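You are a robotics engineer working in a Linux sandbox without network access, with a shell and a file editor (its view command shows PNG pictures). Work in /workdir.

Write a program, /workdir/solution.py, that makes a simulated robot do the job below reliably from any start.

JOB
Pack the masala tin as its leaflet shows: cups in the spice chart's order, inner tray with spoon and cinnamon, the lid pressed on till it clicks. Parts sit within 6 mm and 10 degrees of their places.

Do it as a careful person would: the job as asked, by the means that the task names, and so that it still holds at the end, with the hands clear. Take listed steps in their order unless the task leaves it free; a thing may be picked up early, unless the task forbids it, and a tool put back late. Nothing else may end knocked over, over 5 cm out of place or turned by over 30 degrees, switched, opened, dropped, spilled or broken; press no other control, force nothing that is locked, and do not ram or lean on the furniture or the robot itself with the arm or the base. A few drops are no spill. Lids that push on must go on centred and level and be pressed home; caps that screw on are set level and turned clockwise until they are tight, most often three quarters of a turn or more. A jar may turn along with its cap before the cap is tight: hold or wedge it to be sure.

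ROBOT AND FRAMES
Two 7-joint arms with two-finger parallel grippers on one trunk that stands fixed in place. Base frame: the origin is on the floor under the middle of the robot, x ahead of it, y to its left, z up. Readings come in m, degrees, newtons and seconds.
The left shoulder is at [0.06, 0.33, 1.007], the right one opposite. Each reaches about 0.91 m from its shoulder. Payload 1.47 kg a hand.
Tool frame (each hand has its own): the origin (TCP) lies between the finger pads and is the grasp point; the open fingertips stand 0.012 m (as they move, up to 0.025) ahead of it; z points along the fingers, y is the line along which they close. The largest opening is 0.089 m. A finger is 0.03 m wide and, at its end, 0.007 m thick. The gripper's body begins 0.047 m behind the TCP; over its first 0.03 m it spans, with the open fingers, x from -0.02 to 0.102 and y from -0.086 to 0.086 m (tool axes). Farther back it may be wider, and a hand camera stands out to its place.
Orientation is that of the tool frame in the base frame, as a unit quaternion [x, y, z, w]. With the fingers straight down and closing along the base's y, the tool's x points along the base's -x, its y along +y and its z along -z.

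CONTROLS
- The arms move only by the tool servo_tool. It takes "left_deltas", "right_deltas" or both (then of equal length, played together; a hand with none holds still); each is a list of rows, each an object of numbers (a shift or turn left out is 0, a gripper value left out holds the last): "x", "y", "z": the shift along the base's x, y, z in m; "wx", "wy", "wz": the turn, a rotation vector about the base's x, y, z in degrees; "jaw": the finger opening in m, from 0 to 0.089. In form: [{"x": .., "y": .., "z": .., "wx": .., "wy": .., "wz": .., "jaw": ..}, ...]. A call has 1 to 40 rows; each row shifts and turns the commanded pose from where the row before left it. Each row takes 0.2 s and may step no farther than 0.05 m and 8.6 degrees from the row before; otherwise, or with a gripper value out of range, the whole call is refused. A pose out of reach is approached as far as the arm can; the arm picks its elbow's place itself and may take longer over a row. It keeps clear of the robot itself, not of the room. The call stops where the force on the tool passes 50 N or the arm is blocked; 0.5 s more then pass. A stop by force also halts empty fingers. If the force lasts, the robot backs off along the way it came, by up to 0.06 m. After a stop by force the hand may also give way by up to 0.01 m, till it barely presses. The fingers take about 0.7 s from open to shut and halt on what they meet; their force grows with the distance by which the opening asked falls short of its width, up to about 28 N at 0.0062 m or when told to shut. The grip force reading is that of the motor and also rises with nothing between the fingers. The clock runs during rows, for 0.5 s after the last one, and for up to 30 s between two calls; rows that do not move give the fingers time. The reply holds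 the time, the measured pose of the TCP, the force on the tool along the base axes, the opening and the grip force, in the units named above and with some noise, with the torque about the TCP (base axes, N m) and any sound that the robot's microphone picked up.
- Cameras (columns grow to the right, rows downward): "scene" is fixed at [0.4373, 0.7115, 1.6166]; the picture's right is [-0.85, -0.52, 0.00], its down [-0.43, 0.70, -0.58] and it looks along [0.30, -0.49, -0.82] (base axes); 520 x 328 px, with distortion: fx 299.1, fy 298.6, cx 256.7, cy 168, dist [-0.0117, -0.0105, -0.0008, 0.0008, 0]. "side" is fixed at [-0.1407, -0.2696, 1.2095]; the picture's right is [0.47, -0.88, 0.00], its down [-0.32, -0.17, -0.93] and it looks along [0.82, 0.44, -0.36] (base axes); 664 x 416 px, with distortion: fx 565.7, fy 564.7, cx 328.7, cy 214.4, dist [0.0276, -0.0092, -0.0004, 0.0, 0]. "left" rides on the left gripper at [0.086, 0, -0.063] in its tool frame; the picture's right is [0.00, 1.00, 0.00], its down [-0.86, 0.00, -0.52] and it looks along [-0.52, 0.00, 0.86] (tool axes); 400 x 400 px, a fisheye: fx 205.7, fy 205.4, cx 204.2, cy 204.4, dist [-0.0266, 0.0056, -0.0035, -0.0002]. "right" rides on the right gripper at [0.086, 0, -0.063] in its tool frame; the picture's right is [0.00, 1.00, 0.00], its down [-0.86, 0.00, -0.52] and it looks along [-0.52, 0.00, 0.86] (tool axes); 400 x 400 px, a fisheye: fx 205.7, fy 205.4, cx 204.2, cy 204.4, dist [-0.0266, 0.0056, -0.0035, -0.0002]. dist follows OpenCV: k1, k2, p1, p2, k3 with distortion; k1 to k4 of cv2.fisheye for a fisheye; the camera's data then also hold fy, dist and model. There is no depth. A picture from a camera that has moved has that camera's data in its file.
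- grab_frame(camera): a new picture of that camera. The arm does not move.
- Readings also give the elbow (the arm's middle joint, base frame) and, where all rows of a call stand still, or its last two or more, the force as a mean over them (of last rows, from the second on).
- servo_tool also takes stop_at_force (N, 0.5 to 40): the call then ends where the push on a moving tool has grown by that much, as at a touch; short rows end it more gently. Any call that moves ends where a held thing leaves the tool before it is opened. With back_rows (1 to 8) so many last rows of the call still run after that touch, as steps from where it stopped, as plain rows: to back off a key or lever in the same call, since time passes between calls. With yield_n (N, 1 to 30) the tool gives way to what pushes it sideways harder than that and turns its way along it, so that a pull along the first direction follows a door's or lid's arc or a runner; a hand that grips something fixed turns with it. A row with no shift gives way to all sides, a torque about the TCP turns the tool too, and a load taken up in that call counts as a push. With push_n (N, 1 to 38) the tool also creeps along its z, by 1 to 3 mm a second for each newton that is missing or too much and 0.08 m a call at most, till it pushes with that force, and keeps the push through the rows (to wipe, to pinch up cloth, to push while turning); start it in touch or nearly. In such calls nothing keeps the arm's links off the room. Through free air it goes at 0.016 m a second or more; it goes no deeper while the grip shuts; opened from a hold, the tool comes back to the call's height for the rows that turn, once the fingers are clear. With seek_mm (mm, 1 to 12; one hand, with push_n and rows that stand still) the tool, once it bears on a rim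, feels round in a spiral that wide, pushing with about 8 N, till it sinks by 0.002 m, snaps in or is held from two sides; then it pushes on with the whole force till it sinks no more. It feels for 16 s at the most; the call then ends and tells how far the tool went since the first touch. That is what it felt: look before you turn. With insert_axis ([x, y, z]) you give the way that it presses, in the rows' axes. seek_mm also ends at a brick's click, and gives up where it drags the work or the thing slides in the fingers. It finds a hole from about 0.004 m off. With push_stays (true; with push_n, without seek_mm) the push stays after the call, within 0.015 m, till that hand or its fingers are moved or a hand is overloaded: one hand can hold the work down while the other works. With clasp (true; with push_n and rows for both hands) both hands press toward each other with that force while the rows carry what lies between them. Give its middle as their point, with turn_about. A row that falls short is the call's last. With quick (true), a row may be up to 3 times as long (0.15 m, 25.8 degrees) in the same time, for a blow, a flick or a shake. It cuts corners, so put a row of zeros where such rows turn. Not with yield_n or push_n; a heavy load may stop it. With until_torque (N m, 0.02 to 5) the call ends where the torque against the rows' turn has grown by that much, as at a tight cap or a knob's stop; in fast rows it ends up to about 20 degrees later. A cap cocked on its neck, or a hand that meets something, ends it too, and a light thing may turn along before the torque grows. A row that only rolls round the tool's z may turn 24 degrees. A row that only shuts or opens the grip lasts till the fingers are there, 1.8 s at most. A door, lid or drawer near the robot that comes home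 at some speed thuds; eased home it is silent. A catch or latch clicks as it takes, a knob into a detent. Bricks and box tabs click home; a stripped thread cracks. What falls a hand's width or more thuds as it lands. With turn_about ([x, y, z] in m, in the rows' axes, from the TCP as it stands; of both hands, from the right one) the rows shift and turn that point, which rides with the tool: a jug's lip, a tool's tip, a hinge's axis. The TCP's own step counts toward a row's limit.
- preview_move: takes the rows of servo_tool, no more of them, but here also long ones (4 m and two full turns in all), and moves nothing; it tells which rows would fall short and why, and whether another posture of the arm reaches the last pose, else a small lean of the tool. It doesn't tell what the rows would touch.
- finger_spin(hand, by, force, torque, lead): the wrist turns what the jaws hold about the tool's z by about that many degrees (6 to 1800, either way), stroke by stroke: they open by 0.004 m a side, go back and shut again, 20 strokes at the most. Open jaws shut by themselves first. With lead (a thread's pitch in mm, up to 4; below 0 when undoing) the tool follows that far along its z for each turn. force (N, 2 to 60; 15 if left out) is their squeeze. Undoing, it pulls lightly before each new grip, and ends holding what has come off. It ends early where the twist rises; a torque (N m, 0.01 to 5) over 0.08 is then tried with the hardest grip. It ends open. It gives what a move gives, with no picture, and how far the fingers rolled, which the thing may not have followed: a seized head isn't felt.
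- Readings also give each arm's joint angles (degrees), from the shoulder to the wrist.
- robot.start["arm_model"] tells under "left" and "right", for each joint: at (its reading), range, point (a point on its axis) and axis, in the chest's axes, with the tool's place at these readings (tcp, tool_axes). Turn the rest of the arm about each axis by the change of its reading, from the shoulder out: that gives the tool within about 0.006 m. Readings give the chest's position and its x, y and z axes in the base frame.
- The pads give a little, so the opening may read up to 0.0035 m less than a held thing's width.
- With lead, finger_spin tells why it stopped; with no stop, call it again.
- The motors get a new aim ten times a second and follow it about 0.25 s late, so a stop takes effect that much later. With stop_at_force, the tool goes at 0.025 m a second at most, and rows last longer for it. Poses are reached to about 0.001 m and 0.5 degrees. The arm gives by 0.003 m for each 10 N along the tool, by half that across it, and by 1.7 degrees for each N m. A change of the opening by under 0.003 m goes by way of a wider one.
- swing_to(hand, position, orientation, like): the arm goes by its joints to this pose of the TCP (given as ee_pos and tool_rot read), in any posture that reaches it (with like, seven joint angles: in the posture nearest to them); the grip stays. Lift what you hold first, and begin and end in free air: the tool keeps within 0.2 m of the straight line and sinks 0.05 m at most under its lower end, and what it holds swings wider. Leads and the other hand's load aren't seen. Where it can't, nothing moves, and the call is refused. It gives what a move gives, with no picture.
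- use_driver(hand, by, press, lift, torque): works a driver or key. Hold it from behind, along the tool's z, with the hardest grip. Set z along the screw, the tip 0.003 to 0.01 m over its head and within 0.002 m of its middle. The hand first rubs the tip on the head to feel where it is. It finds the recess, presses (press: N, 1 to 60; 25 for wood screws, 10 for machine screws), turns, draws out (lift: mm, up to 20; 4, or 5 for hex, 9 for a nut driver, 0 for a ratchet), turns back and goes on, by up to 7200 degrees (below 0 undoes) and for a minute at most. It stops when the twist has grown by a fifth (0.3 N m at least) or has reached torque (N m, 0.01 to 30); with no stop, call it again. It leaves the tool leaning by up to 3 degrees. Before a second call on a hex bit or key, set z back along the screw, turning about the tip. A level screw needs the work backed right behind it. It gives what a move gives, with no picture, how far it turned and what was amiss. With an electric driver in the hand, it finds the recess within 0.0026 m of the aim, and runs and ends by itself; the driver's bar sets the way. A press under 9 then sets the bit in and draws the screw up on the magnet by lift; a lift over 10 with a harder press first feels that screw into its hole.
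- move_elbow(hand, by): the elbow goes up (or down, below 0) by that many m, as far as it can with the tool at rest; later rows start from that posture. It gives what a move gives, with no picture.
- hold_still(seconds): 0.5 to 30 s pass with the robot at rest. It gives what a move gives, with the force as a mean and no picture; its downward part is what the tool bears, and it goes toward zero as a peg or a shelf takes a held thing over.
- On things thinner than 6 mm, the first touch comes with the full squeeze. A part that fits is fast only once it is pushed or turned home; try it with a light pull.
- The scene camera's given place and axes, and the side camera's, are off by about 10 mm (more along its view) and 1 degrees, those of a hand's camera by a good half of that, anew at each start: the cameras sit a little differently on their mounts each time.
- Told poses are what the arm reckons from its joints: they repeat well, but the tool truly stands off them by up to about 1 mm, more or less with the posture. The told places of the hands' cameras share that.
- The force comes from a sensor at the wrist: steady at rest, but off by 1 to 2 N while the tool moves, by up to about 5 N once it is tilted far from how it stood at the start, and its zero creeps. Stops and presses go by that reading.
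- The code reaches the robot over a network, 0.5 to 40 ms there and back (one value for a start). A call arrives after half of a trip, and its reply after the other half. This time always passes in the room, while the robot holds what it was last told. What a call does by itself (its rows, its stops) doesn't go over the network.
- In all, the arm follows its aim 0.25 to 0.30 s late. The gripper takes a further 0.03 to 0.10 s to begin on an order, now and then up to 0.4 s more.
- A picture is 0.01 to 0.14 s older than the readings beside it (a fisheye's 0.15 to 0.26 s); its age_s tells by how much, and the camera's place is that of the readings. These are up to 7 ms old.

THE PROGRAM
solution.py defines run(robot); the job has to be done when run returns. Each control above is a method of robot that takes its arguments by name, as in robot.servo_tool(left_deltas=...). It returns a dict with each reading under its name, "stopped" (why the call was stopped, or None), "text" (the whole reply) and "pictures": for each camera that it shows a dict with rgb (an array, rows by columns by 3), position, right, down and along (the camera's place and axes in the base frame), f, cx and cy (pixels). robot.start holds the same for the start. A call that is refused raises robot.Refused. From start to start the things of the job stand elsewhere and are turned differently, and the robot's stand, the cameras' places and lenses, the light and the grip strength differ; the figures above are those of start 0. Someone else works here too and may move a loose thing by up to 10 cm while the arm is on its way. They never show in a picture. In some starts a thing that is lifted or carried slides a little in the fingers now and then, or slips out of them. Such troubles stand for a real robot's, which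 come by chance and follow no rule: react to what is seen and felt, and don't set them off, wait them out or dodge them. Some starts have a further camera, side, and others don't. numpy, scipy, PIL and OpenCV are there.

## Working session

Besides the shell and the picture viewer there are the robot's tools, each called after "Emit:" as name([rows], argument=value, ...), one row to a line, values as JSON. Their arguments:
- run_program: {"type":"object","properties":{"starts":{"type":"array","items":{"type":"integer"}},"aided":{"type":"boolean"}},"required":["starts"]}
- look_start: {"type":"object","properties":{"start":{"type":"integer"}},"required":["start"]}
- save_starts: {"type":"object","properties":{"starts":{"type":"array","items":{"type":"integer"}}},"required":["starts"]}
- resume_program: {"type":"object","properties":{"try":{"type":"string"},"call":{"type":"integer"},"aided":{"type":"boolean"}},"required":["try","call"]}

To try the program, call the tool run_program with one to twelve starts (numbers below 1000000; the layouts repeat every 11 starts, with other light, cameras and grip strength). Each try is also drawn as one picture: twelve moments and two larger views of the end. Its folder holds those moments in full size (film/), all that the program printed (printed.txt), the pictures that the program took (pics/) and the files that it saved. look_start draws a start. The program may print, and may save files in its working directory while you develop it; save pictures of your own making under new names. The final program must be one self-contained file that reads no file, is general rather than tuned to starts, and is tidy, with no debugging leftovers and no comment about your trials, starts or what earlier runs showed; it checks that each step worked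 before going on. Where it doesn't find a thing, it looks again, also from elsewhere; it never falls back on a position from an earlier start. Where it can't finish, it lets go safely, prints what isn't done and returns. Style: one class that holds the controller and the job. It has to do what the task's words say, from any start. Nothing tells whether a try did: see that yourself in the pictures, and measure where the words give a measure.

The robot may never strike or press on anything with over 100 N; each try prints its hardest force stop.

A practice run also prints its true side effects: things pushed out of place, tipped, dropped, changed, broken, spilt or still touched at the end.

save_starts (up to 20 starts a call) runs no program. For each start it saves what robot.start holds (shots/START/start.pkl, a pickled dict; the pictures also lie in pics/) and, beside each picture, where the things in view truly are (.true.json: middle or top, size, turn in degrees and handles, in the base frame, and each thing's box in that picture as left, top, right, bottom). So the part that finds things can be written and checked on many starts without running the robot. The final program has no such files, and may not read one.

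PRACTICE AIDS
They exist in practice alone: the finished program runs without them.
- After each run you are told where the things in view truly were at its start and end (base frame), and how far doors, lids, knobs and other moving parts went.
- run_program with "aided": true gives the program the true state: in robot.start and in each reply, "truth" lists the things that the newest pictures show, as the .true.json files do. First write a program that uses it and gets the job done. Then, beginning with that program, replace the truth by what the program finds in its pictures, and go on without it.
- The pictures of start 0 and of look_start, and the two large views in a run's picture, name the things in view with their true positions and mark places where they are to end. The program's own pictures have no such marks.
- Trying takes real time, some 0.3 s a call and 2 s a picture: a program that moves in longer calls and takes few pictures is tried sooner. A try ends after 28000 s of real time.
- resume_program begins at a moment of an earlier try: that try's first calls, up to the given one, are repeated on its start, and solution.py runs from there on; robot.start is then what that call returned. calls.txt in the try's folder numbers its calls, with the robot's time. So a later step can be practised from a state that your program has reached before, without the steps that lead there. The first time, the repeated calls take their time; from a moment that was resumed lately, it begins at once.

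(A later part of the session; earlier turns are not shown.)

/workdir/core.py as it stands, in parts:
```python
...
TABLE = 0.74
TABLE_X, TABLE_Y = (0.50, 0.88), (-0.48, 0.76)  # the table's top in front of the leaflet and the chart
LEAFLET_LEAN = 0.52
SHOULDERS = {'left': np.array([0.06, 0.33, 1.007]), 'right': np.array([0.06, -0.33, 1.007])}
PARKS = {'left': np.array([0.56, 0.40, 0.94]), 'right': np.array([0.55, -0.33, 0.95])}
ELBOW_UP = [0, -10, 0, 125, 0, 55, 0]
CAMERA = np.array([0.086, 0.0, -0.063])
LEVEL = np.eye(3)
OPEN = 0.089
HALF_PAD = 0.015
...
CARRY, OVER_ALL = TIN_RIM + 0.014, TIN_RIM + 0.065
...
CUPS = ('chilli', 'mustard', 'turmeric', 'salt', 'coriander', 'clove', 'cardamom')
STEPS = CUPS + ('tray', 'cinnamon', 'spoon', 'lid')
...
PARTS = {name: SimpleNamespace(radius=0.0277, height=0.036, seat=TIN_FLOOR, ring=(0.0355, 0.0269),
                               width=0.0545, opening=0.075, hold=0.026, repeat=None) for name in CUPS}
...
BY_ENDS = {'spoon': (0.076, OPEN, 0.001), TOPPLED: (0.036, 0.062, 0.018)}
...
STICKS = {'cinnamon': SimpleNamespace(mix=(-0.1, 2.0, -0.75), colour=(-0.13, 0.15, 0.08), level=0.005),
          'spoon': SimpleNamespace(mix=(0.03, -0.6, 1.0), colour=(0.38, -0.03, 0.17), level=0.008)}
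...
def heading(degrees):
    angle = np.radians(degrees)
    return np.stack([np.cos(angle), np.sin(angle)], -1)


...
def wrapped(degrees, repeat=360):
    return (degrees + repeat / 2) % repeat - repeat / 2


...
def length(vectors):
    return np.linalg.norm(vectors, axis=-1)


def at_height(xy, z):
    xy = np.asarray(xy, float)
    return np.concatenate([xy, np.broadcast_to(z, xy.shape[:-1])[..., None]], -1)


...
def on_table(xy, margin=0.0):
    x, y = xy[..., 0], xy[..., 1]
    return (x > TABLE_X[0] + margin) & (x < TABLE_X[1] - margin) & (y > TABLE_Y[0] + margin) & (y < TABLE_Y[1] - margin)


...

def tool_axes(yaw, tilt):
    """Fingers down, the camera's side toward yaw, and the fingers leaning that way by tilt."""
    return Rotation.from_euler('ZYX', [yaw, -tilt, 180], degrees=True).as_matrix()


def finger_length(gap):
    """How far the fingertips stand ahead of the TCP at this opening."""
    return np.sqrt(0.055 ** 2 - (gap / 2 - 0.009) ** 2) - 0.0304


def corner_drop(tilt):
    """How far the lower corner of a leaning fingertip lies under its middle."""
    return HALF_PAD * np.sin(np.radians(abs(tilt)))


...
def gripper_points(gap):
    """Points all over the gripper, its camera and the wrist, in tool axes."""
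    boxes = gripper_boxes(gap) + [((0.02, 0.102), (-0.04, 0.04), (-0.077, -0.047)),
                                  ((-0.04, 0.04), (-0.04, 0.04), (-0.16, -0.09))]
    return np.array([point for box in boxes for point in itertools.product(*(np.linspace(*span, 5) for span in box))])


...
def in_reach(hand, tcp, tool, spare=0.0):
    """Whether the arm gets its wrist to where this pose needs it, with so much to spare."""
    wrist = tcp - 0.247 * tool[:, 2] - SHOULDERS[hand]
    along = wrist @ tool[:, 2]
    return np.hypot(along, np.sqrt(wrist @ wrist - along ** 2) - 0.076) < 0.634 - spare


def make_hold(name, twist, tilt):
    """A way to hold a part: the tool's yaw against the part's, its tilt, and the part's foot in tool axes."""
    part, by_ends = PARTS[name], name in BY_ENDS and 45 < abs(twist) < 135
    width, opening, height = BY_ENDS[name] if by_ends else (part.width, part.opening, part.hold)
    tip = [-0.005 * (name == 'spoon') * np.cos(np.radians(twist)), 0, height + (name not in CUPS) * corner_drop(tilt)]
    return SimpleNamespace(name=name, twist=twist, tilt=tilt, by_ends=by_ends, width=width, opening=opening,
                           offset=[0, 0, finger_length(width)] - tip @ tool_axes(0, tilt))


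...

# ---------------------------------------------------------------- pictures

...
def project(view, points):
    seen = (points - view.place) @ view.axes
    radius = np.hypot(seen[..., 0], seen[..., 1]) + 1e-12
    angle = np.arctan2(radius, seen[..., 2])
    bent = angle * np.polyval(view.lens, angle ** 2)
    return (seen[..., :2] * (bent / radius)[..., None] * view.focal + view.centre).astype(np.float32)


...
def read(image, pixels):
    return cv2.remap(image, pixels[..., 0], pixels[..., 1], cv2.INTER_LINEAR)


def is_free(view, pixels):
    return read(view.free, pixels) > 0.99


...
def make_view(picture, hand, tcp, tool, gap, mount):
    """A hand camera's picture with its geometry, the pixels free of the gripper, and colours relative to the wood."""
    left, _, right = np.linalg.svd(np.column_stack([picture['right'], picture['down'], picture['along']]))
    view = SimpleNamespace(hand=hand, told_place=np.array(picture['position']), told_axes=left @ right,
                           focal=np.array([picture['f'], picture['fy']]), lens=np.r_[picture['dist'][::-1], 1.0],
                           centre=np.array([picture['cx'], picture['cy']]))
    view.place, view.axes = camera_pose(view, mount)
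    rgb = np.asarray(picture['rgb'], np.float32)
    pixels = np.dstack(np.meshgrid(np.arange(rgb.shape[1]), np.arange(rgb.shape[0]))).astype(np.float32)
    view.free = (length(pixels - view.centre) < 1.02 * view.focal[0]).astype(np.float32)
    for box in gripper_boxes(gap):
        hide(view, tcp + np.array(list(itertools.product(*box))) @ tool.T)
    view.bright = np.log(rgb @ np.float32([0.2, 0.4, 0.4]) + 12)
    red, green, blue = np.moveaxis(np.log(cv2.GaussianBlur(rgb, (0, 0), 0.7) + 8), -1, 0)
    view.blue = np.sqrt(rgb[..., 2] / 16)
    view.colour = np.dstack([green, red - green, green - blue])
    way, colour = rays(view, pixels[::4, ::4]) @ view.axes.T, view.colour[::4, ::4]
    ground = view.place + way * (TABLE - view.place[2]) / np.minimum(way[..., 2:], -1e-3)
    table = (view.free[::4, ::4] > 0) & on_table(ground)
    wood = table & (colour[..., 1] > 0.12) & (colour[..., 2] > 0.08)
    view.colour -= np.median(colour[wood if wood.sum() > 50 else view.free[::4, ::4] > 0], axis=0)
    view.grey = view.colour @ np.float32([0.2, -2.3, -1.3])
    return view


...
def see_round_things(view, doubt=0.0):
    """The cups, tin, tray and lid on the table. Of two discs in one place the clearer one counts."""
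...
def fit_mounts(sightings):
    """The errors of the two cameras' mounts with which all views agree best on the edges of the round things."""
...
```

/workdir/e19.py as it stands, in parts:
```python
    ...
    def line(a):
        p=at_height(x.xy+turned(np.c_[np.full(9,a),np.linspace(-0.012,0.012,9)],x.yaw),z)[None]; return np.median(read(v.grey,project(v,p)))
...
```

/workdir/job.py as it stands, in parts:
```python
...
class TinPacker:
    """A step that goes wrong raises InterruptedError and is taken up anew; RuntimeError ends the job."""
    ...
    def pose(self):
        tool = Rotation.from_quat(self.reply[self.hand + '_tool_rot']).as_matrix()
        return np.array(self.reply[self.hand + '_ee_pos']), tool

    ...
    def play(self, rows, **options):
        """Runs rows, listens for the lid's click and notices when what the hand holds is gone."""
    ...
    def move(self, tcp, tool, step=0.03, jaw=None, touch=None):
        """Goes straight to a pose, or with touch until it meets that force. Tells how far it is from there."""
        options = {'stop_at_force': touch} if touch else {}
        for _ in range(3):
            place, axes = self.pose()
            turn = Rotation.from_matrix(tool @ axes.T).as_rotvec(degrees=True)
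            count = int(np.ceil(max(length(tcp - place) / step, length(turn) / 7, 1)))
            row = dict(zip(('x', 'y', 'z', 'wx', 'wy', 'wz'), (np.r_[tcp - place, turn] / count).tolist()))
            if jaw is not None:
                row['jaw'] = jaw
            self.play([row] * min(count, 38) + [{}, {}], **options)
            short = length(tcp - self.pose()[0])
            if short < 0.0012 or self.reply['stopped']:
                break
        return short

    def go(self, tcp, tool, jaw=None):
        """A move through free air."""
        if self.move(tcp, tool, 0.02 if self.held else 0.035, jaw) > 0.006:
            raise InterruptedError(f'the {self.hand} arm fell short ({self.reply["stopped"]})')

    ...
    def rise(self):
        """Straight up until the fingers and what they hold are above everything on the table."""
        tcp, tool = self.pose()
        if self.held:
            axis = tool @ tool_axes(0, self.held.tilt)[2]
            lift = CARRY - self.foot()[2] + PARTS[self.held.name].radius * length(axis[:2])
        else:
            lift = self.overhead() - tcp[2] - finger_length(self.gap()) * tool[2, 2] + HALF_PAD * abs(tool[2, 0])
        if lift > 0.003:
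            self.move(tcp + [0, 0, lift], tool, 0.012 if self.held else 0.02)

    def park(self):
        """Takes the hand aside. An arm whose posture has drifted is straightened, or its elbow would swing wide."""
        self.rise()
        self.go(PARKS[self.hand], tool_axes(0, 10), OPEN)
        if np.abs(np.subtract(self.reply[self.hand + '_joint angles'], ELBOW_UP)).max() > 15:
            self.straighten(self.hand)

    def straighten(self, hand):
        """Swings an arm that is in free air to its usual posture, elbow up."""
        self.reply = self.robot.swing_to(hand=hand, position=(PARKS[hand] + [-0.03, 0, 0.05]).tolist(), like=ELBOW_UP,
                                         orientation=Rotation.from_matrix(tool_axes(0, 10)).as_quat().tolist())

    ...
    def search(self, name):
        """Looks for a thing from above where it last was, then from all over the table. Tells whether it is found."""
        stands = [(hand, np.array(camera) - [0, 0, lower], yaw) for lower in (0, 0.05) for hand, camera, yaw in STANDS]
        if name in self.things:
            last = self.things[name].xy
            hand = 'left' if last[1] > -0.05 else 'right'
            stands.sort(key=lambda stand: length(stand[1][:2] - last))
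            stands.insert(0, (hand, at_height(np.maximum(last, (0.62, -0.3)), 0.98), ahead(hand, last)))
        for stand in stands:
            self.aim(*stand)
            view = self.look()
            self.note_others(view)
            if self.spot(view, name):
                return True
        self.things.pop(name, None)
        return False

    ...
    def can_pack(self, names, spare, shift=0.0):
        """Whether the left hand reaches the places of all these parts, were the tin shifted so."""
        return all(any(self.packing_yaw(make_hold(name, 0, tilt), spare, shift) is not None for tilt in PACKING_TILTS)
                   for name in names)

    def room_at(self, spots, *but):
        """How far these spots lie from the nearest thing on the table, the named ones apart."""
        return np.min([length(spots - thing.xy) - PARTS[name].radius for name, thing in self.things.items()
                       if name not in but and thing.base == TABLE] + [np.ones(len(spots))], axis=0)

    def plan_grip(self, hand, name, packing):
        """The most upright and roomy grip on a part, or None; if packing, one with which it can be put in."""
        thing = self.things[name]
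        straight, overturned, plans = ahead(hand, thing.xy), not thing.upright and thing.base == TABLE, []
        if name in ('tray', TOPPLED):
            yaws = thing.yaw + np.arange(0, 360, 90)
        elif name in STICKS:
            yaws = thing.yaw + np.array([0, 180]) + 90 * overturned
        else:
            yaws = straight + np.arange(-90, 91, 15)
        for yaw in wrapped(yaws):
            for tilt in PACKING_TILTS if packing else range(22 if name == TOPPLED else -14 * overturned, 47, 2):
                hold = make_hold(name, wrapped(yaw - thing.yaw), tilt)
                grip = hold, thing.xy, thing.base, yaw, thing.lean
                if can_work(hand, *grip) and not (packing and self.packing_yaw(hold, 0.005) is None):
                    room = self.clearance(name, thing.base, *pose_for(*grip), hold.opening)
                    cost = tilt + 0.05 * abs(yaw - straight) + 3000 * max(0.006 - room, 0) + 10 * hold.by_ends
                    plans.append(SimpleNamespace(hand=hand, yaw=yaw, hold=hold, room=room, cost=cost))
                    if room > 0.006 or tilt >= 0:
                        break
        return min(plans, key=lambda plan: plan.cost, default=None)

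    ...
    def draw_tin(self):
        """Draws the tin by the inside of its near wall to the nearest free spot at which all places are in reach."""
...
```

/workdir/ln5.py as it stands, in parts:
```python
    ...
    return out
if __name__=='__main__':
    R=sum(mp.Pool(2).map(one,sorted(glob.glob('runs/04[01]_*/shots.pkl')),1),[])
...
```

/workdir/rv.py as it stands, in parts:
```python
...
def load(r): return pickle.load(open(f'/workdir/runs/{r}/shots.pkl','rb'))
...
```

Emit:
resume_program(try="043_start42319", call=126, aided=true)

```text
start 42319: the program ran to its end; ended at 252 s after 16 calls; force stops 0; side effects: none; picture: runs/045_start42319/film.png
truly, at the start (base frame, m): masala tin middle [0.754, 0.168, 0.771], turned -89.0 degrees; salt cup middle [0.65, -0.11, 0.758], turned -111.0 degrees; turmeric cup middle [0.581, 0.428, 0.758], turned -73.0 degrees; mustard seed cup middle [0.55, 0.339, 0.758], turned -79.0 degrees; chilli powder cup middle [0.598, 0.06, 0.758], turned -59.0 degrees; cardamom cup middle [0.602, 0.552, 0.758], turned -114.0 degrees; clove cup middle [0.565, -0.202, 0.758], turned -98.0 degrees; coriander seed cup middle [0.693, 0.519, 0.758], turned -80.0 degrees; inner tray middle [0.743, 0.362, 0.749], turned -90.0 degrees; spice spoon middle [0.655, -0.221, 0.745], turned -120.0 degrees; cinnamon stick middle [0.629, -0.303, 0.746], turned -83.0 degrees; masala tin lid middle [0.802, -0.074, 0.759], turned -86.0 degrees
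truly, at the end (base frame, m): masala tin middle [0.754, 0.168, 0.771], turned -89.0 degrees; salt cup middle [0.753, 0.168, 0.762], turned -84.0 degrees; turmeric cup middle [0.811, 0.17, 0.762], turned -79.0 degrees; mustard seed cup middle [0.782, 0.219, 0.762], turned -16.0 degrees; chilli powder cup middle [0.725, 0.218, 0.762], turned -95.0 degrees; cardamom cup middle [0.602, 0.552, 0.758], turned -114.0 degrees; clove cup middle [0.561, -0.143, 0.758], turned -73.0 degrees; coriander seed cup middle [0.782, 0.119, 0.762], turned 168.0 degrees; inner tray middle [0.743, 0.362, 0.749], turned -90.0 degrees; spice spoon middle [0.655, -0.221, 0.745], turned -120.0 degrees; cinnamon stick middle [0.629, -0.303, 0.746], turned -83.0 degrees; masala tin lid middle [0.802, -0.074, 0.759], turned -86.0 degrees; spice chart middle [1.038, -0.065, 0.873], turned -96.0 degrees
247.0 [0.5642, -0.203, 0.8635] [0.992, 0.124, -0.004, 0.001] 0.054 [0.5, 0.6, -0.2]
    right [([0.566, -0.203, 0.834], 0, -98.0)]
248.0 [0.5746, -0.1646, 0.8638] 0.054 None []
    right [([0.576, -0.165, 0.834], 0, -98.0)]
    side [([0.576, -0.165, 0.834], 0, -98.0)]
249.0 [0.5856, -0.1268, 0.863] 0.0532 None []
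    right [([0.565, -0.135, 0.762], 9, -85.0)]
    side [([0.564, -0.138, 0.761], 8, -80.0)]
250.1 [0.5931, -0.0972, 0.8638] 0.0 stopped in row 2 (right hand): the held thing left the tool; the commanded pose is now the measured one []
    right [([0.561, -0.143, 0.758], 0, -73.0)]
    side [([0.561, -0.143, 0.758], 0, -73.0)]
251.1 [0.6031, -0.0598, 0.8632] 0.0 None []
    right [([0.561, -0.143, 0.758], 0, -73.0)]
    side [([0.561, -0.143, 0.758], 0, -73.0)]
252.1 [0.6134, -0.0215, 0.8629] 0.0 None []
    right [([0.561, -0.143, 0.758], 0, -73.0)]
    side [([0.561, -0.143, 0.758], 0, -73.0)]
```

```bash
cd /workdir && cp good_042.py solution.py; ls runs/045_start42319/pics runs/044_start42319/pics | grep png | tr '\n' ' '
```

```text
156_side.png 155_right.png 157_right.png 158_side.png 160_right.png 161_side.png 163_right.png 164_side.png 166_right.png 167_side.png 169_right.png 170_side.png 
```

```bash
cd /workdir && cmp solution.py good_042.py; cat > wall.py <<'EOF'
import json,glob,sys,numpy as np
from PIL import Image, ImageDraw
exec(open('core.py').read())
def shot(f,gap=0.089):
    j=json.load(open(f.replace('.png','.json'))); j['rgb']=np.array(Image.open(f).convert('RGB'))
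    ax=np.column_stack([j['right'],j['down'],j['along']])
    C=np.array([[0,1,0],[-0.857,0,-0.515],[-0.515,0,0.857]]).T
    tool=ax@np.linalg.inv(C); tcp=np.array(j['position'])-tool@CAMERA
    return j,'left' if 'left' in f else 'right',tcp,tool,gap
if __name__=='__main__':
    tiles=[]
    for r in ['043_start43420','043_start42319','043_start44521','043_start45622','043_start46723','043_start47824']:
        L=[f for f in sorted(glob.glob(f'runs/{r}/pics/*.png')) if not f.split('/')[-1].startswith('000')]
        S=[shot(f) for f in L[:9]]; M={h:np.zeros(6) for h in SHOULDERS}
        for d in (0.05,0.01): M=fit_mounts([x for s in S for x in see_round_things(make_view(*s,M[s[1]]),d)])
        s=S[6]; v=make_view(*s,M['right'])
        x,y=np.arange(0.95,0.45,-0.001),np.arange(-0.28,-0.56,-0.001)
        g=np.dstack(np.meshgrid(x,y,indexing='ij'))
        im=Image.fromarray(np.clip(read(s[0]['rgb'].astype(np.float32),project(v,at_height(g,TABLE)))*1.5,0,255).astype(np.uint8)); d=ImageDraw.Draw(im)
        for yy in (-0.40,-0.42,-0.44,-0.46,-0.48,-0.50):
            c=(-0.28-yy)*1000; d.line([(c,0),(c,25)],fill='cyan'); d.line([(c,470),(c,500)],fill='cyan'); d.text((c-6,28),'%d'%round(-yy*100),fill='white')
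        tiles.append(np.array(im))
    Image.fromarray(np.hstack(tiles)).save('v/a.png')
EOF
python wall.py
```

```text
(no output)
```

View /workdir/v/a.png

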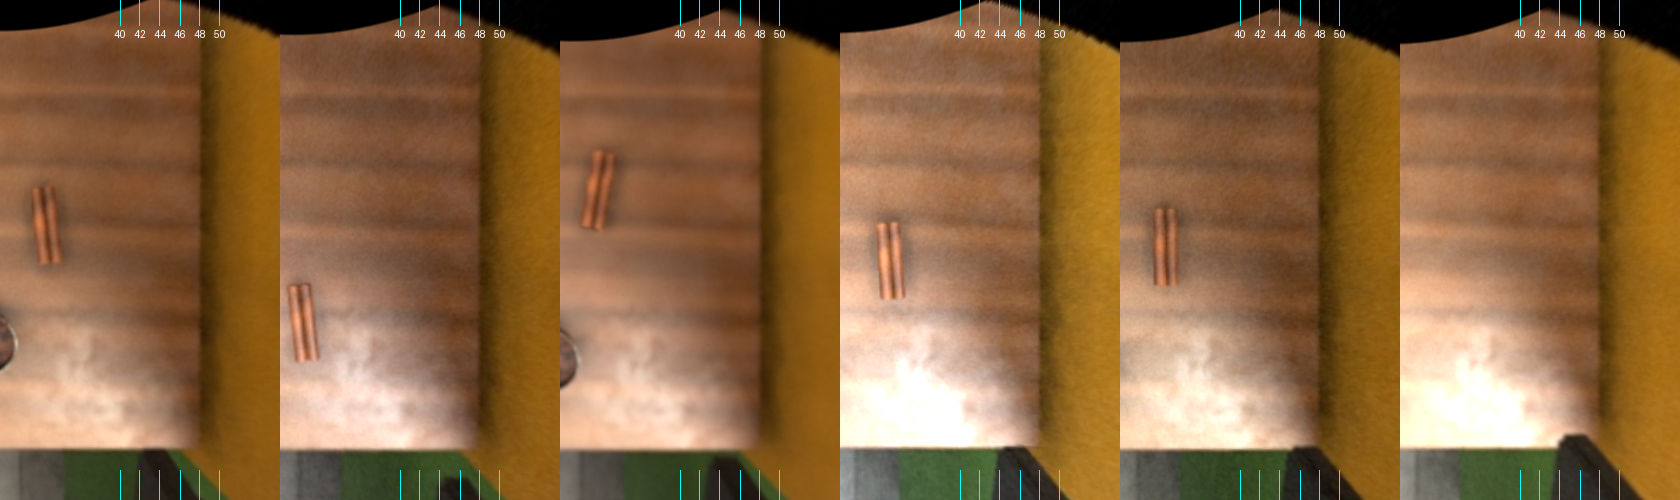

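```bash
cd /workdir && cat > wall2.py <<'EOF'
exec(open('wall.py').read().split("if __name__")[0])
tiles=[]
for r in ['043_start43420','043_start42319','043_start44521','043_start45622']:
    L=[f for f in sorted(glob.glob(f'runs/{r}/pics/*.png')) if not f.split('/')[-1].startswith('000')]
    S=[shot(f) for f in L[:9]]; M={h:np.zeros(6) for h in SHOULDERS}
    for d in (0.05,0.01): M=fit_mounts([x for s in S for x in see_round_things(make_view(*s,M[s[1]]),d)])
    for k in (5,7):
        s=S[k]; v=make_view(*s,M['right'])
        x,y=np.arange(0.5,-0.5,-0.002),np.arange(-0.30,-0.72,-0.002)
        g=np.dstack(np.meshgrid(x,y,indexing='ij'))
        im=Image.fromarray(np.clip(read(s[0]['rgb'].astype(np.float32),project(v,at_height(g,0.0)))*2,0,255).astype(np.uint8)); d=ImageDraw.Draw(im)
        for yy in (-0.44,-0.48,-0.52,-0.56,-0.60):
            c=(-0.30-yy)*500
            for o in (0,150,300,470): d.line([(c,o),(c,o+25)],fill='cyan')
            d.text((c-6,28),'%d'%round(-yy*100),fill='white')
        tiles.append(np.array(im))
Image.fromarray(np.hstack(tiles)).save('v/a.png')
EOF
python wall2.py
```

```text
(no output)
```

View /workdir/v/a.png

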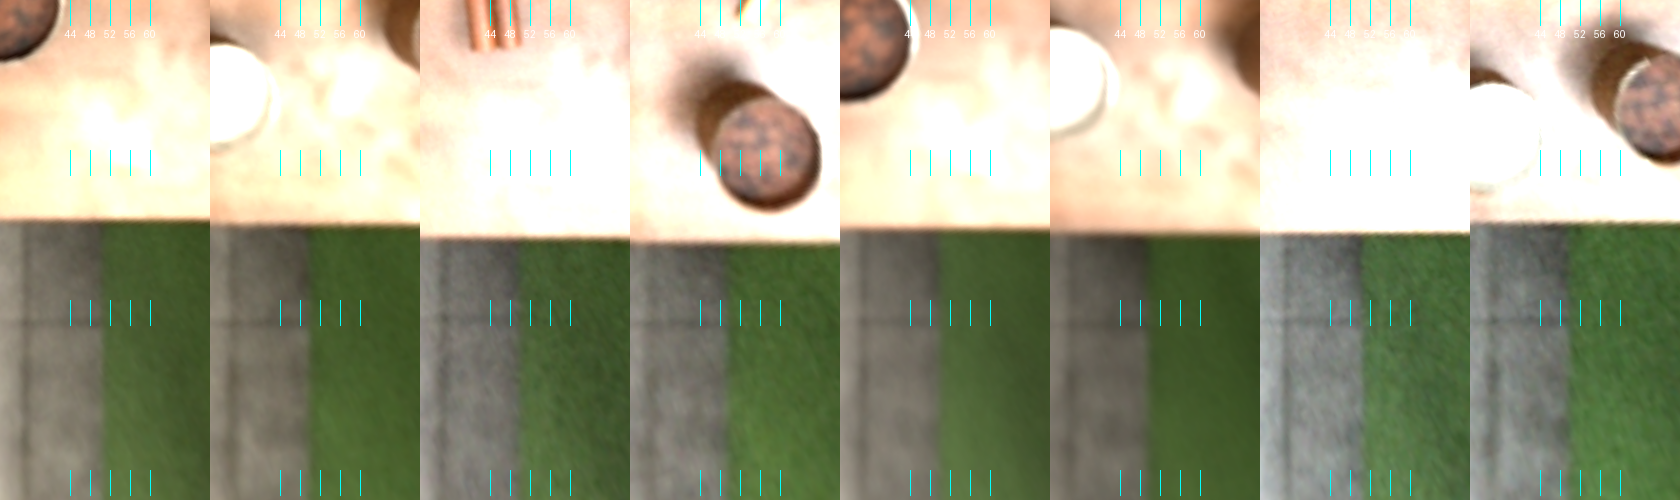

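```bash
cd /workdir && cat > wall3.py <<'EOF'
exec(open('wall.py').read().split("if __name__")[0])
for r in ['043_start43420','043_start42319','043_start44521']:
    L=[f for f in sorted(glob.glob(f'runs/{r}/pics/*.png')) if not f.split('/')[-1].startswith('000')]
    S=[shot(f) for f in L[:9]]; M={h:np.zeros(6) for h in SHOULDERS}
    for d in (0.05,0.01): M=fit_mounts([x for s in S for x in see_round_things(make_view(*s,M[s[1]]),d)])
    A=[];B=[];tiles=[]
    for s in S[3:]+[shot(f) for f in L[9:] if 'right' in f][:8]:
        v=make_view(*s,M[s[1]]); x,z=np.arange(0.1,0.6,0.001),np.arange(0.45,0.72,0.005)
        X,Z=np.meshgrid(x,z); px=project(v,np.dstack([X,X*0-0.5,Z])); c=read(s[0]['rgb'].astype(np.float32),px); ok=is_free(v,px)
        yel=(c[...,0]>1.15*c[...,1])&(c[...,2]<0.45*c[...,1])&ok; gr=(c[...,1]>1.1*c[...,0])&ok; e=[]
        for a,b in zip(yel,gr):
            if a.sum()>15 and b.sum()>15:
                i,j=np.flatnonzero(b).max(),np.flatnonzero(a).min()
                if 0<j-i<15: e.append((x[i]+x[j])/2)
        if len(e)>8:
            xe=np.median(e); d=np.array([xe,-0.5])-v.place[:2]; n=np.array([-d[1],d[0]])/length(d); A.append(n); B.append(n@v.place[:2])
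    A,B=np.array(A),np.array(B); p=np.linalg.lstsq(A,B,rcond=None)[0]; print(r,len(A),p.round(3),((A@p-B)*1e3).round(1))
EOF
python wall3.py
```

```text
Traceback (most recent call last):
  File "/workdir/wall3.py", line 17, in <module>
    A,B=np.array(A),np.array(B); p=np.linalg.lstsq(A,B,rcond=None)[0]; print(r,len(A),p.round(3),((A@p-B)*1e3).round(1))
                                   ~~~~~~~~~~~~~~~^^^^^^^^^^^^^^^^
numpy.linalg.LinAlgError: 1-dimensional array given. Array must be two-dimensional
```

```bash
cd /workdir && cat > wall4.py <<'EOF'
exec(open('wall.py').read().split("if __name__")[0])
r='043_start43420'
L=[f for f in sorted(glob.glob(f'runs/{r}/pics/*.png')) if not f.split('/')[-1].startswith('000')]
S=[shot(f) for f in L[:9]]; M={h:np.zeros(6) for h in SHOULDERS}
for d in (0.05,0.01): M=fit_mounts([x for s in S for x in see_round_things(make_view(*s,M[s[1]]),d)])
tiles=[]
for s in [S[4],S[5],S[6],S[7],shot(f'runs/{r}/pics/000_right.png')]:
    v=make_view(*s,M[s[1]]); x,z=np.arange(0.0,0.7,0.002),np.arange(0.9,-0.05,-0.002); print(v.place.round(3))
    X,Z=np.meshgrid(x,z); im=Image.fromarray(np.clip(read(s[0]['rgb'].astype(np.float32),project(v,np.dstack([X,X*0-0.5,Z])))*1.6,0,255).astype(np.uint8)); d=ImageDraw.Draw(im)
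    for xx in np.arange(0.1,0.65,0.1):
        for o in (100,200,300,400): d.line([(xx*500,o),(xx*500,o+15)],fill='cyan')
        d.text((xx*500-6,5),'%d'%round(xx*100),fill='white')
    tiles.append(np.array(im))
Image.fromarray(np.hstack(tiles)).save('v/a.png')
EOF
python wall4.py
```

```text
[0.648 0.1   0.986]
[ 0.645 -0.26   0.984]
[ 0.68  -0.283  1.033]
[ 0.679 -0.083  1.034]
[ 0.352 -0.145  1.073]
```

View /workdir/v/a.png

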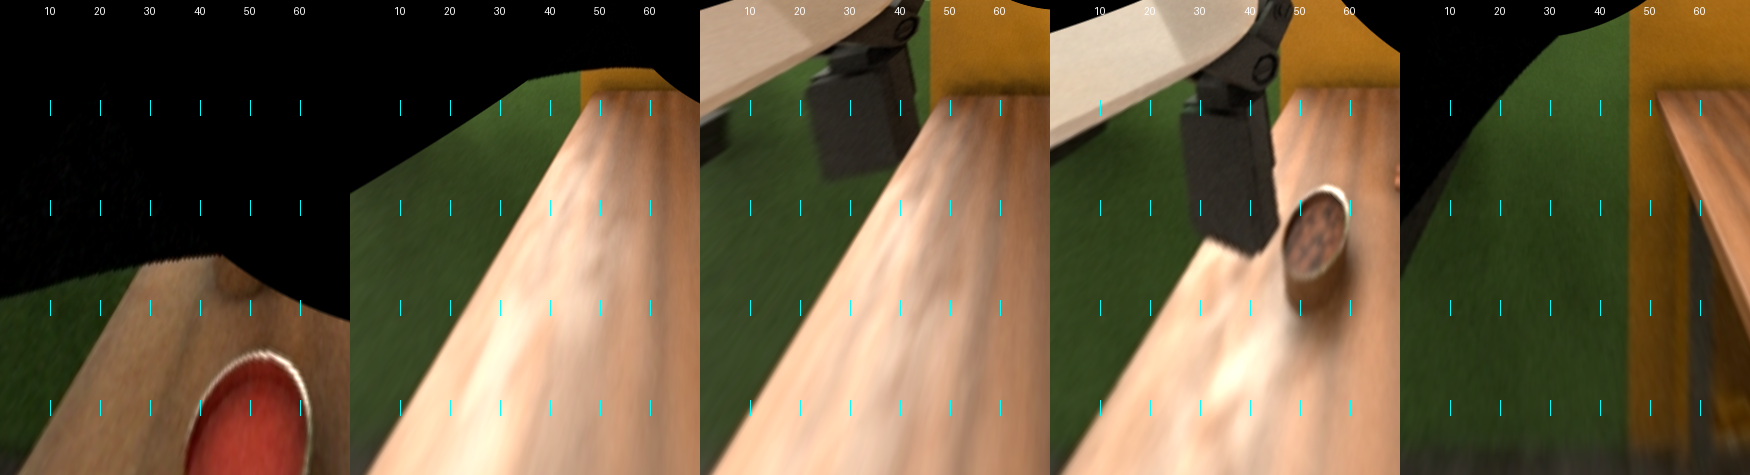

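```bash
cd /workdir && ls shots/0 shots/0/pics 2>/dev/null | tr '\n' ' '; cat > cov.py <<'EOF'
import json,glob,sys,numpy as np,multiprocessing as mp
exec(open('core.py').read()+open('job.py').read()); cv2.setNumThreads(1)
NM={'chilli':'chilli powder cup','mustard':'mustard seed cup','turmeric':'turmeric cup','salt':'salt cup','coriander':'coriander seed cup','clove':'clove cup','cardamom':'cardamom cup','tin':'masala tin','tray':'inner tray','lid':'masala tin lid','spoon':'spice spoon','cinnamon':'cinnamon stick'}
def layout(k):
    T={}
    for f in glob.glob(f'shots/{k}/**/*.true.json',recursive=True):
        j=json.load(open(f)); j=j.get('things',j) if isinstance(j,dict) else j
        for t in j: T[t['name']]=t
    return {n:T[m] for n,m in NM.items()}
def one(k):
    rng=np.random.default_rng(k); L=layout(k); out=[]
    for n in STEPS+('tin',):
        for _ in range(40):
            p=TinPacker(SimpleNamespace(start={}))
            done=STEPS[:STEPS.index(n)] if n!='tin' else ()
            p.things={m:SimpleNamespace(name=m,xy=np.array(t['centre'][:2]),base=TABLE,yaw=t['yaw']+90.,lean=LEVEL,upright=True,lost=False) for m,t in L.items() if m not in done}
            t=p.things[n]; t.xy=t.xy+rng.uniform(0.04,0.10)*heading(rng.uniform(0,360)); t.yaw+=rng.uniform(-25,25)
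            r=PARTS[n].radius if n not in STICKS else 0.02
            if t.xy[0]<0.5+r or p.room_at(t.xy[None],n)[0]<r+0.004: continue
            if n=='tin':
                ok=p.can_pack(STEPS,0.005); room=1
                if not ok:
                    p.use=lambda h:1/0
                    try: p.draw_tin()
                    except ZeroDivisionError: ok=True
                    except RuntimeError: ok=False
            else:
                P=[q for q in (p.plan_grip(h,n,False) for h in SHOULDERS) if q]; ok=bool(P); room=min(P,key=lambda q:q.cost).room if P else 1
            out.append((n,k,*t.xy,t.yaw,ok,room,bool(on_table(t.xy))))
    return out
if __name__=='__main__':
    R=sum(mp.Pool(2).map(one,range(11)),[])
    for n in STEPS+('tin',):
        A=[r for r in R if r[0]==n]; B=[r for r in A if not r[5] or not r[7]]; C=[r for r in A if r[6]<0.0]
        print(n,len(A),'no plan',len(B),'tight',len(C),[('%.2f'%r[2],'%.2f'%r[3],int(r[4]))+(() if r[7] else ('off',)) for r in B[:12]])
EOF
time python cov.py | tr -d "'"
```

```text
shots/0: pics start.pkl  shots/0/pics: 000_left.json 000_left.png 000_left.true.json 000_right.json 000_right.png 000_right.true.json 000_scene.json 000_scene.png 000_scene.true.json 000_side.json 000_side.png 000_side.true.json chilli 256 no plan 0 tight 0 []
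mustard 239 no plan 0 tight 0 []
turmeric 272 no plan 0 tight 0 []
salt 225 no plan 0 tight 0 []
coriander 360 no plan 4 tight 0 [(0.89, 0.46, 11, off), (0.89, 0.54, -36, off), (0.89, 0.53, -37, off), (0.88, 0.52, 6, off)]
clove 281 no plan 0 tight 0 []
cardamom 346 no plan 0 tight 0 []
tray 358 no plan 1 tight 0 [(0.87, 0.34, 34)]
cinnamon 357 no plan 14 tight 1 [(0.61, -0.39, 10), (0.68, -0.40, 16), (0.74, -0.42, 20), (0.77, -0.40, 11), (0.67, -0.40, 28), (0.72, -0.42, -7), (0.71, -0.42, 4), (0.65, -0.40, 18), (0.69, -0.41, -9), (0.64, -0.41, 6), (0.69, -0.43, -16), (0.73, -0.40, 1)]
spoon 351 no plan 9 tight 8 [(0.91, -0.24, 45, off), (0.93, -0.21, 27, off), (0.89, -0.20, 32, off), (0.87, -0.15, 40), (0.88, -0.15, 49), (0.90, -0.22, 37, off), (0.88, -0.30, 47, off), (0.88, -0.25, 39), (0.93, -0.25, 50, off)]
lid 351 no plan 3 tight 0 [(0.88, -0.07, -14, off), (0.88, -0.11, 5, off), (0.88, -0.08, -5, off)]
tin 251 no plan 0 tight 0 []
real	1m1.656s
user	1m59.787s
sys	0m0.128s
```

```bash
cd /workdir && cat core.py job.py > solution.py && cat >> solution.py <<'EOF'


def run(robot):
    p = TinPacker(robot); p.hand = 'right'; p.straighten('right')
    for x, yaw, tilt, gap in ((0.70, 0, 0, 0.045), (0.70, 25, 0, 0.045), (0.70, -25, 0, 0.045), (0.78, 20, 16, 0.045), (0.60, 0, 0, 0.045), (0.70, 0, 0, 0.089)):
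        tool = tool_axes(yaw, tilt)
        p.go(np.array([x, -0.37, 0.82]), tool, gap)
        p.move(np.array([x, -0.445, 0.82]), tool, 0.002, touch=3)
        tcp = p.pose()[0]
        print(x, yaw, tilt, gap, 'tcp y %.4f' % tcp[1], 'model edge %.4f' % (tcp + gripper_points(gap) @ tool.T)[:, 1].min(), 'wrist y %.3f' % (tcp - 0.247 * tool[:, 2])[1], str(p.reply['stopped'])[:70], p.reply['right_force'], p.reply['right_elbow'])
        p.go(np.array([x, -0.37, 0.82]), tool)
    p.park()
EOF
```

```text
(no output)
```

Emit:
run_program(starts=[3], aided=true)

```text
start 3: the program ran to its end; ended at 81 s after 27 calls; force stops 0; side effects: none; picture: runs/046_start3/film.png
truly, at the start (base frame, m): masala tin middle [0.747, 0.14, 0.771], turned -101.0 degrees; salt cup middle [0.585, -0.143, 0.758], turned -104.0 degrees; turmeric cup middle [0.595, 0.422, 0.758], turned -109.0 degrees; mustard seed cup middle [0.579, 0.222, 0.758], turned -99.0 degrees; chilli powder cup middle [0.614, -0.034, 0.758], turned -91.0 degrees; cardamom cup middle [0.576, 0.519, 0.758], turned -90.0 degrees; clove cup middle [0.614, -0.267, 0.758], turned -58.0 degrees; coriander seed cup middle [0.813, 0.497, 0.758], turned -103.0 degrees; inner tray middle [0.768, 0.353, 0.749], turned -93.0 degrees; spice spoon middle [0.747, -0.223, 0.745], turned -82.0 degrees; cinnamon stick middle [0.723, -0.324, 0.746], turned -84.0 degrees; masala tin lid middle [0.785, -0.088, 0.759], turned -90.0 degrees
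truly, at the end (base frame, m): masala tin middle [0.747, 0.14, 0.771], turned -101.0 degrees; salt cup middle [0.585, -0.143, 0.758], turned -104.0 degrees; turmeric cup middle [0.595, 0.422, 0.758], turned -109.0 degrees; mustard seed cup middle [0.579, 0.222, 0.758], turned -99.0 degrees; chilli powder cup middle [0.614, -0.034, 0.758], turned -91.0 degrees; cardamom cup middle [0.576, 0.519, 0.758], turned -90.0 degrees; clove cup middle [0.614, -0.267, 0.758], turned -58.0 degrees; coriander seed cup middle [0.813, 0.497, 0.758], turned -103.0 degrees; inner tray middle [0.768, 0.353, 0.749], turned -93.0 degrees; spice spoon middle [0.747, -0.223, 0.745], turned -82.0 degrees; cinnamon stick middle [0.723, -0.324, 0.746], turned -84.0 degrees; masala tin lid middle [0.785, -0.088, 0.759], turned -90.0 degrees
0.7 0 0 0.045 tcp y -0.4264 model edge -0.4899 wrist y -0.426 stopped in row 2 (right hand): the arm was blocked (forearm on somethi [0.1, 0.2, 0.0] [0.2989, -0.364, 1.181]
0.7 25 0 0.045 tcp y -0.4202 model edge -0.4837 wrist y -0.420 stopped in row 38 (right hand): the arm was blocked (forearm on someth [0.5, -0.1, 0.4] [0.2969, -0.3729, 1.1811]
0.7 -25 0 0.045 tcp y -0.4291 model edge -0.5085 wrist y -0.429 stopped in row 9 (right hand): the arm was blocked (forearm on somethi [0.4, 1.0, 0.3] [0.3011, -0.356, 1.18]
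0.78 20 16 0.045 tcp y -0.4003 model edge -0.4708 wrist y -0.424 stopped in row 33 (right hand): the arm was blocked (forearm on someth [0.4, -0.7, 0.4] [0.3149, -0.3829, 1.1523]
0.6 0 0 0.045 tcp y -0.4289 model edge -0.4924 wrist y -0.429 stopped in row 32 (right hand): the force on the tool changed by as mu [0.3, 0.6, 0.3] [0.2299, -0.358, 1.2499]
0.7 0 0 0.089 tcp y -0.4135 model edge -0.4990 wrist y -0.413 stopped in row 24 (right hand): the force on the tool changed by as mu [0.3, 1.1, 0.0] [0.297, -0.3612, 1.184]
```

```bash
cd /workdir && cp good_042.py solution.py
```

```text
(no output)
```

```bash
cd /workdir && cat > wall5.py <<'EOF'
exec(open('wall.py').read().split("if __name__")[0])
r='043_start43420'
L=[f for f in sorted(glob.glob(f'runs/{r}/pics/*.png')) if not f.split('/')[-1].startswith('000')]
S=[shot(f) for f in L[:9]]; M={h:np.zeros(6) for h in SHOULDERS}
for d in (0.05,0.01): M=fit_mounts([x for s in S for x in see_round_things(make_view(*s,M[s[1]]),d)])
tiles=[]
for s,z,sc in [(S[0],TABLE,0.0015),(S[1],TABLE,0.0015),(S[0],0.0,0.004),(shot(f'runs/{r}/pics/000_left.png'),0.0,0.004)]:
    v=make_view(*s,M[s[1]]); top=1.1 if z else 1.2; y0=1.05 if z else 1.8
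    x,y=top-sc*np.arange(450),y0-sc*np.arange(400)
    g=np.dstack(np.meshgrid(x,y,indexing='ij'))
    im=Image.fromarray(np.clip(read(s[0]['rgb'].astype(np.float32),project(v,at_height(g,z)))*1.4,0,255).astype(np.uint8)); d=ImageDraw.Draw(im)
    for yy in np.arange(0.5,1.8,0.1):
        c=(y0-yy)/sc
        for o in (0,150,300,425): d.line([(c,o),(c,o+15)],fill='cyan')
        d.text((c-8,18),'%d'%round(yy*100),fill='white')
    tiles.append(np.array(im))
Image.fromarray(np.hstack(tiles)).save('v/a.png')
EOF
python wall5.py
```

```text
(no output)
```

View /workdir/v/a.png

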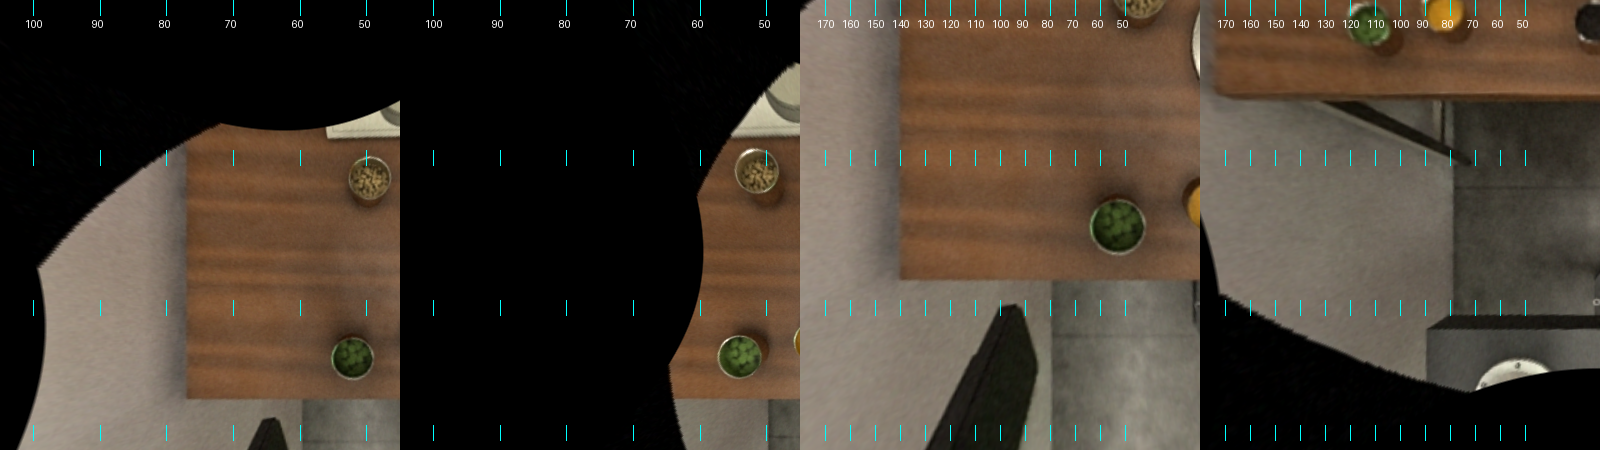

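```bash
cd /workdir && python - <<'EOF'
def sub(s,old,new):
    assert s.count(old)==1,(old,s.count(old)); return s.replace(old,new)
s=open('core.py').read()
s=sub(s,"LEAFLET_LEAN = 0.52\n","WALLS_Y = (-0.50, 0.79)\nLEAFLET_LEAN = 0.52\n")
s=sub(s,"CAMERA = np.array([0.086, 0.0, -0.063])\n","CAMERA = np.array([0.086, 0.0, -0.063])\nWRIST_BEHIND, WRIST_BULK = 0.247, 0.085\n")
s=sub(s,'''def tool_axes(yaw, tilt):
    """Fingers down, the camera's side toward yaw, and the fingers leaning that way by tilt."""
    return Rotation.from_euler('ZYX', [yaw, -tilt, 180], degrees=True).as_matrix()''',
'''def tool_axes(yaw, tilt, roll=0):
    """Fingers down, the camera's side toward yaw, and the fingers leaning that way by tilt and to the right by roll."""
    return Rotation.from_euler('ZYX', [yaw, -tilt, 180 - roll], degrees=True).as_matrix()''')
s=sub(s,"wrist = tcp - 0.247 * tool[:, 2] - SHOULDERS[hand]","wrist = tcp - WRIST_BEHIND * tool[:, 2] - SHOULDERS[hand]")
a=s.index('def make_hold('); b=s.index('# ---------------------------------------------------------------- pictures')
s=s[:a]+'''def make_hold(name, twist, tilt, roll=0):
    """A way to hold a part: the tool's yaw against the part's, its tilt and roll, and the part's foot in tool axes."""
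    part, by_ends = PARTS[name], name in BY_ENDS and 45 < abs(twist) < 135
    width, opening, height = BY_ENDS[name] if by_ends else (part.width, part.opening, part.hold)
    drop = 0.0 if name in CUPS else corner_drop(tilt) + opening / 2 * np.sin(np.radians(roll))
    tip = [-0.005 * (name == 'spoon') * np.cos(np.radians(twist)), 0, height + drop]
    return SimpleNamespace(name=name, twist=twist, tilt=tilt, roll=roll, by_ends=by_ends, width=width, opening=opening,
                           offset=[0, 0, finger_length(width)] - tip @ tool_axes(0, tilt, roll))


def pose_for(hold, xy, base, yaw, lean=LEVEL):
    """The tool's pose, at this yaw, that has the held part's foot at this place."""
    tool = lean @ tool_axes(yaw, hold.tilt, hold.roll)
    return at_height(xy, base) - tool @ hold.offset, tool


def can_work(hand, hold, xy, base, yaw, lean=LEVEL, spare=0.0):
    """Whether a hand can lift a part from this place, clear of the walls, the leaflet and the parked hand."""
    tcp, tool = pose_for(hold, xy, base, yaw, lean)
    lifts = [0.0, LEVEL[2] * (CARRY - base)] + ([] if lean is LEVEL else [lean[:, 2] * (OVER_ALL - base)])
    if abs(yaw) > 110 or not all(in_reach(hand, tcp + lift, tool, spare) for lift in lifts):
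        return False
    x, y, z = (tcp + gripper_points(hold.opening) @ tool.T).T
    y = np.r_[y, tcp[1] - WRIST_BEHIND * tool[1, 2] + np.array([-WRIST_BULK, WRIST_BULK])]
    own_side = tcp[1] > -0.17 if hand == 'left' else tcp[1] < 0.17
    return (own_side and y.min() > WALLS_Y[0] + 0.005 and y.max() < WALLS_Y[1] - 0.005
            and np.all(x < TABLE_X[1] + LEAFLET_LEAN * (z - TABLE)))


'''+s[b:]
open('core.py','w').write(s)

j=open('job.py').read()
j=sub(j,"""            if jaw is not None:
                row['jaw'] = jaw
            self.play([row] * min(count, 38) + [{}, {}], **options)
""","""            rows = [row] * min(count, 38) + [{}, {}]
            if jaw is not None:  # The fingers narrow at once, but open only half way there.
                rows[0 if jaw < self.gap() else len(rows) // 2 - 1] = dict(row, jaw=jaw)
            self.play(rows, **options)
""")
j=sub(j,"axis = tool @ tool_axes(0, self.held.tilt)[2]","axis = tool @ tool_axes(0, self.held.tilt, self.held.roll)[2]")
j=sub(j,"at_height(np.maximum(last, (0.62, -0.3)), 0.98)","at_height(np.clip(last, (0.62, -0.3), (0.88, 0.6)), 0.98)")
j=sub(j,"""        for yaw in wrapped(yaws):
""","""        rolls = (0, 3, 6) if name in STICKS and not (packing or overturned) else (0,)
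        for yaw, roll in itertools.product(wrapped(yaws), rolls):
""")
j=sub(j,"hold = make_hold(name, wrapped(yaw - thing.yaw), tilt)","hold = make_hold(name, wrapped(yaw - thing.yaw), tilt, roll)")
j=sub(j,"cost = tilt + 0.05 * abs(yaw - straight) + 3000 * max(0.006 - room, 0) + 10 * hold.by_ends","cost = tilt + 10 * (roll + hold.by_ends) + 0.05 * abs(yaw - straight) + 3000 * max(0.006 - room, 0)")
open('job.py','w').write(j)
EOF
cat core.py job.py | awk 'length>120'; time python cov.py | tr -d "'"; cat > cov2.py <<'EOF'
exec(open('core.py').read()+open('job.py').read())
for y in (-0.38,-0.40,-0.41,-0.42,-0.43,-0.44):
    row=[]
    for x in (0.58,0.70,0.78,0.84):
        for yaw in (-45,-20,0,15,30):
            p=TinPacker(SimpleNamespace(start={})); p.things={'cinnamon':SimpleNamespace(xy=np.array([x,y]),base=TABLE,yaw=yaw,lean=LEVEL,upright=True)}
            q=p.plan_grip('right','cinnamon',False); row.append('%2d/%d'%(q.hold.tilt,q.hold.roll) if q else '  --')
        row.append('|')
    print(y,*row)
EOF
python cov2.py
```

```text
chilli 256 no plan 0 tight 0 []
mustard 239 no plan 0 tight 0 []
turmeric 272 no plan 0 tight 0 []
salt 225 no plan 0 tight 0 []
coriander 360 no plan 4 tight 0 [(0.89, 0.46, 11, off), (0.89, 0.54, -36, off), (0.89, 0.53, -37, off), (0.88, 0.52, 6, off)]
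clove 281 no plan 0 tight 0 []
cardamom 346 no plan 0 tight 0 []
tray 358 no plan 0 tight 0 []
cinnamon 357 no plan 0 tight 1 []
spoon 351 no plan 7 tight 8 [(0.91, -0.24, 45, off), (0.93, -0.21, 27, off), (0.89, -0.20, 32, off), (0.88, -0.15, 49), (0.90, -0.22, 37, off), (0.88, -0.30, 47, off), (0.93, -0.25, 50, off)]
lid 351 no plan 3 tight 0 [(0.88, -0.07, -14, off), (0.88, -0.11, 5, off), (0.88, -0.08, -5, off)]
tin 251 no plan 0 tight 0 []
-0.38  0/0  0/0  0/0  0/0  0/0 |  0/0  0/0  0/0  0/0  0/0 |  6/0  4/0  4/0  4/0  6/0 | 24/0 18/0 18/0 18/0 16/6 |
-0.4  6/0  0/0  0/0  0/0  0/0 |  6/0  0/0  0/0  0/0  0/0 |  6/0  6/0  4/0  6/0  4/3 | 24/0 18/0 18/0 18/3   -- |
-0.41 16/0  0/0  0/0  0/0  0/3 | 16/0  0/0  0/0  0/0  0/3 | 16/0  6/0  6/0  4/3  4/3 | 24/0 18/0 18/0 18/6   -- |
-0.42 24/0  8/0  0/3  0/3  0/3 | 24/0  8/0  0/3  0/3  0/3 | 24/0  8/0  6/3  4/6  2/6 | 24/0 18/0 18/3   --   -- |
-0.43 32/0 16/0  0/6  0/6  0/6 | 32/0 16/0  0/6  0/6  0/6 | 32/0 16/0  4/6  4/6   -- | 32/0 20/0 18/6   --   -- |
-0.44 38/0 34/0   --   --   -- | 38/0 34/0   --   --   -- | 38/0 34/0   --   --   -- | 38/0 34/0   --   --   -- |
real	1m7.999s
user	2m8.188s
sys	0m0.132s
```

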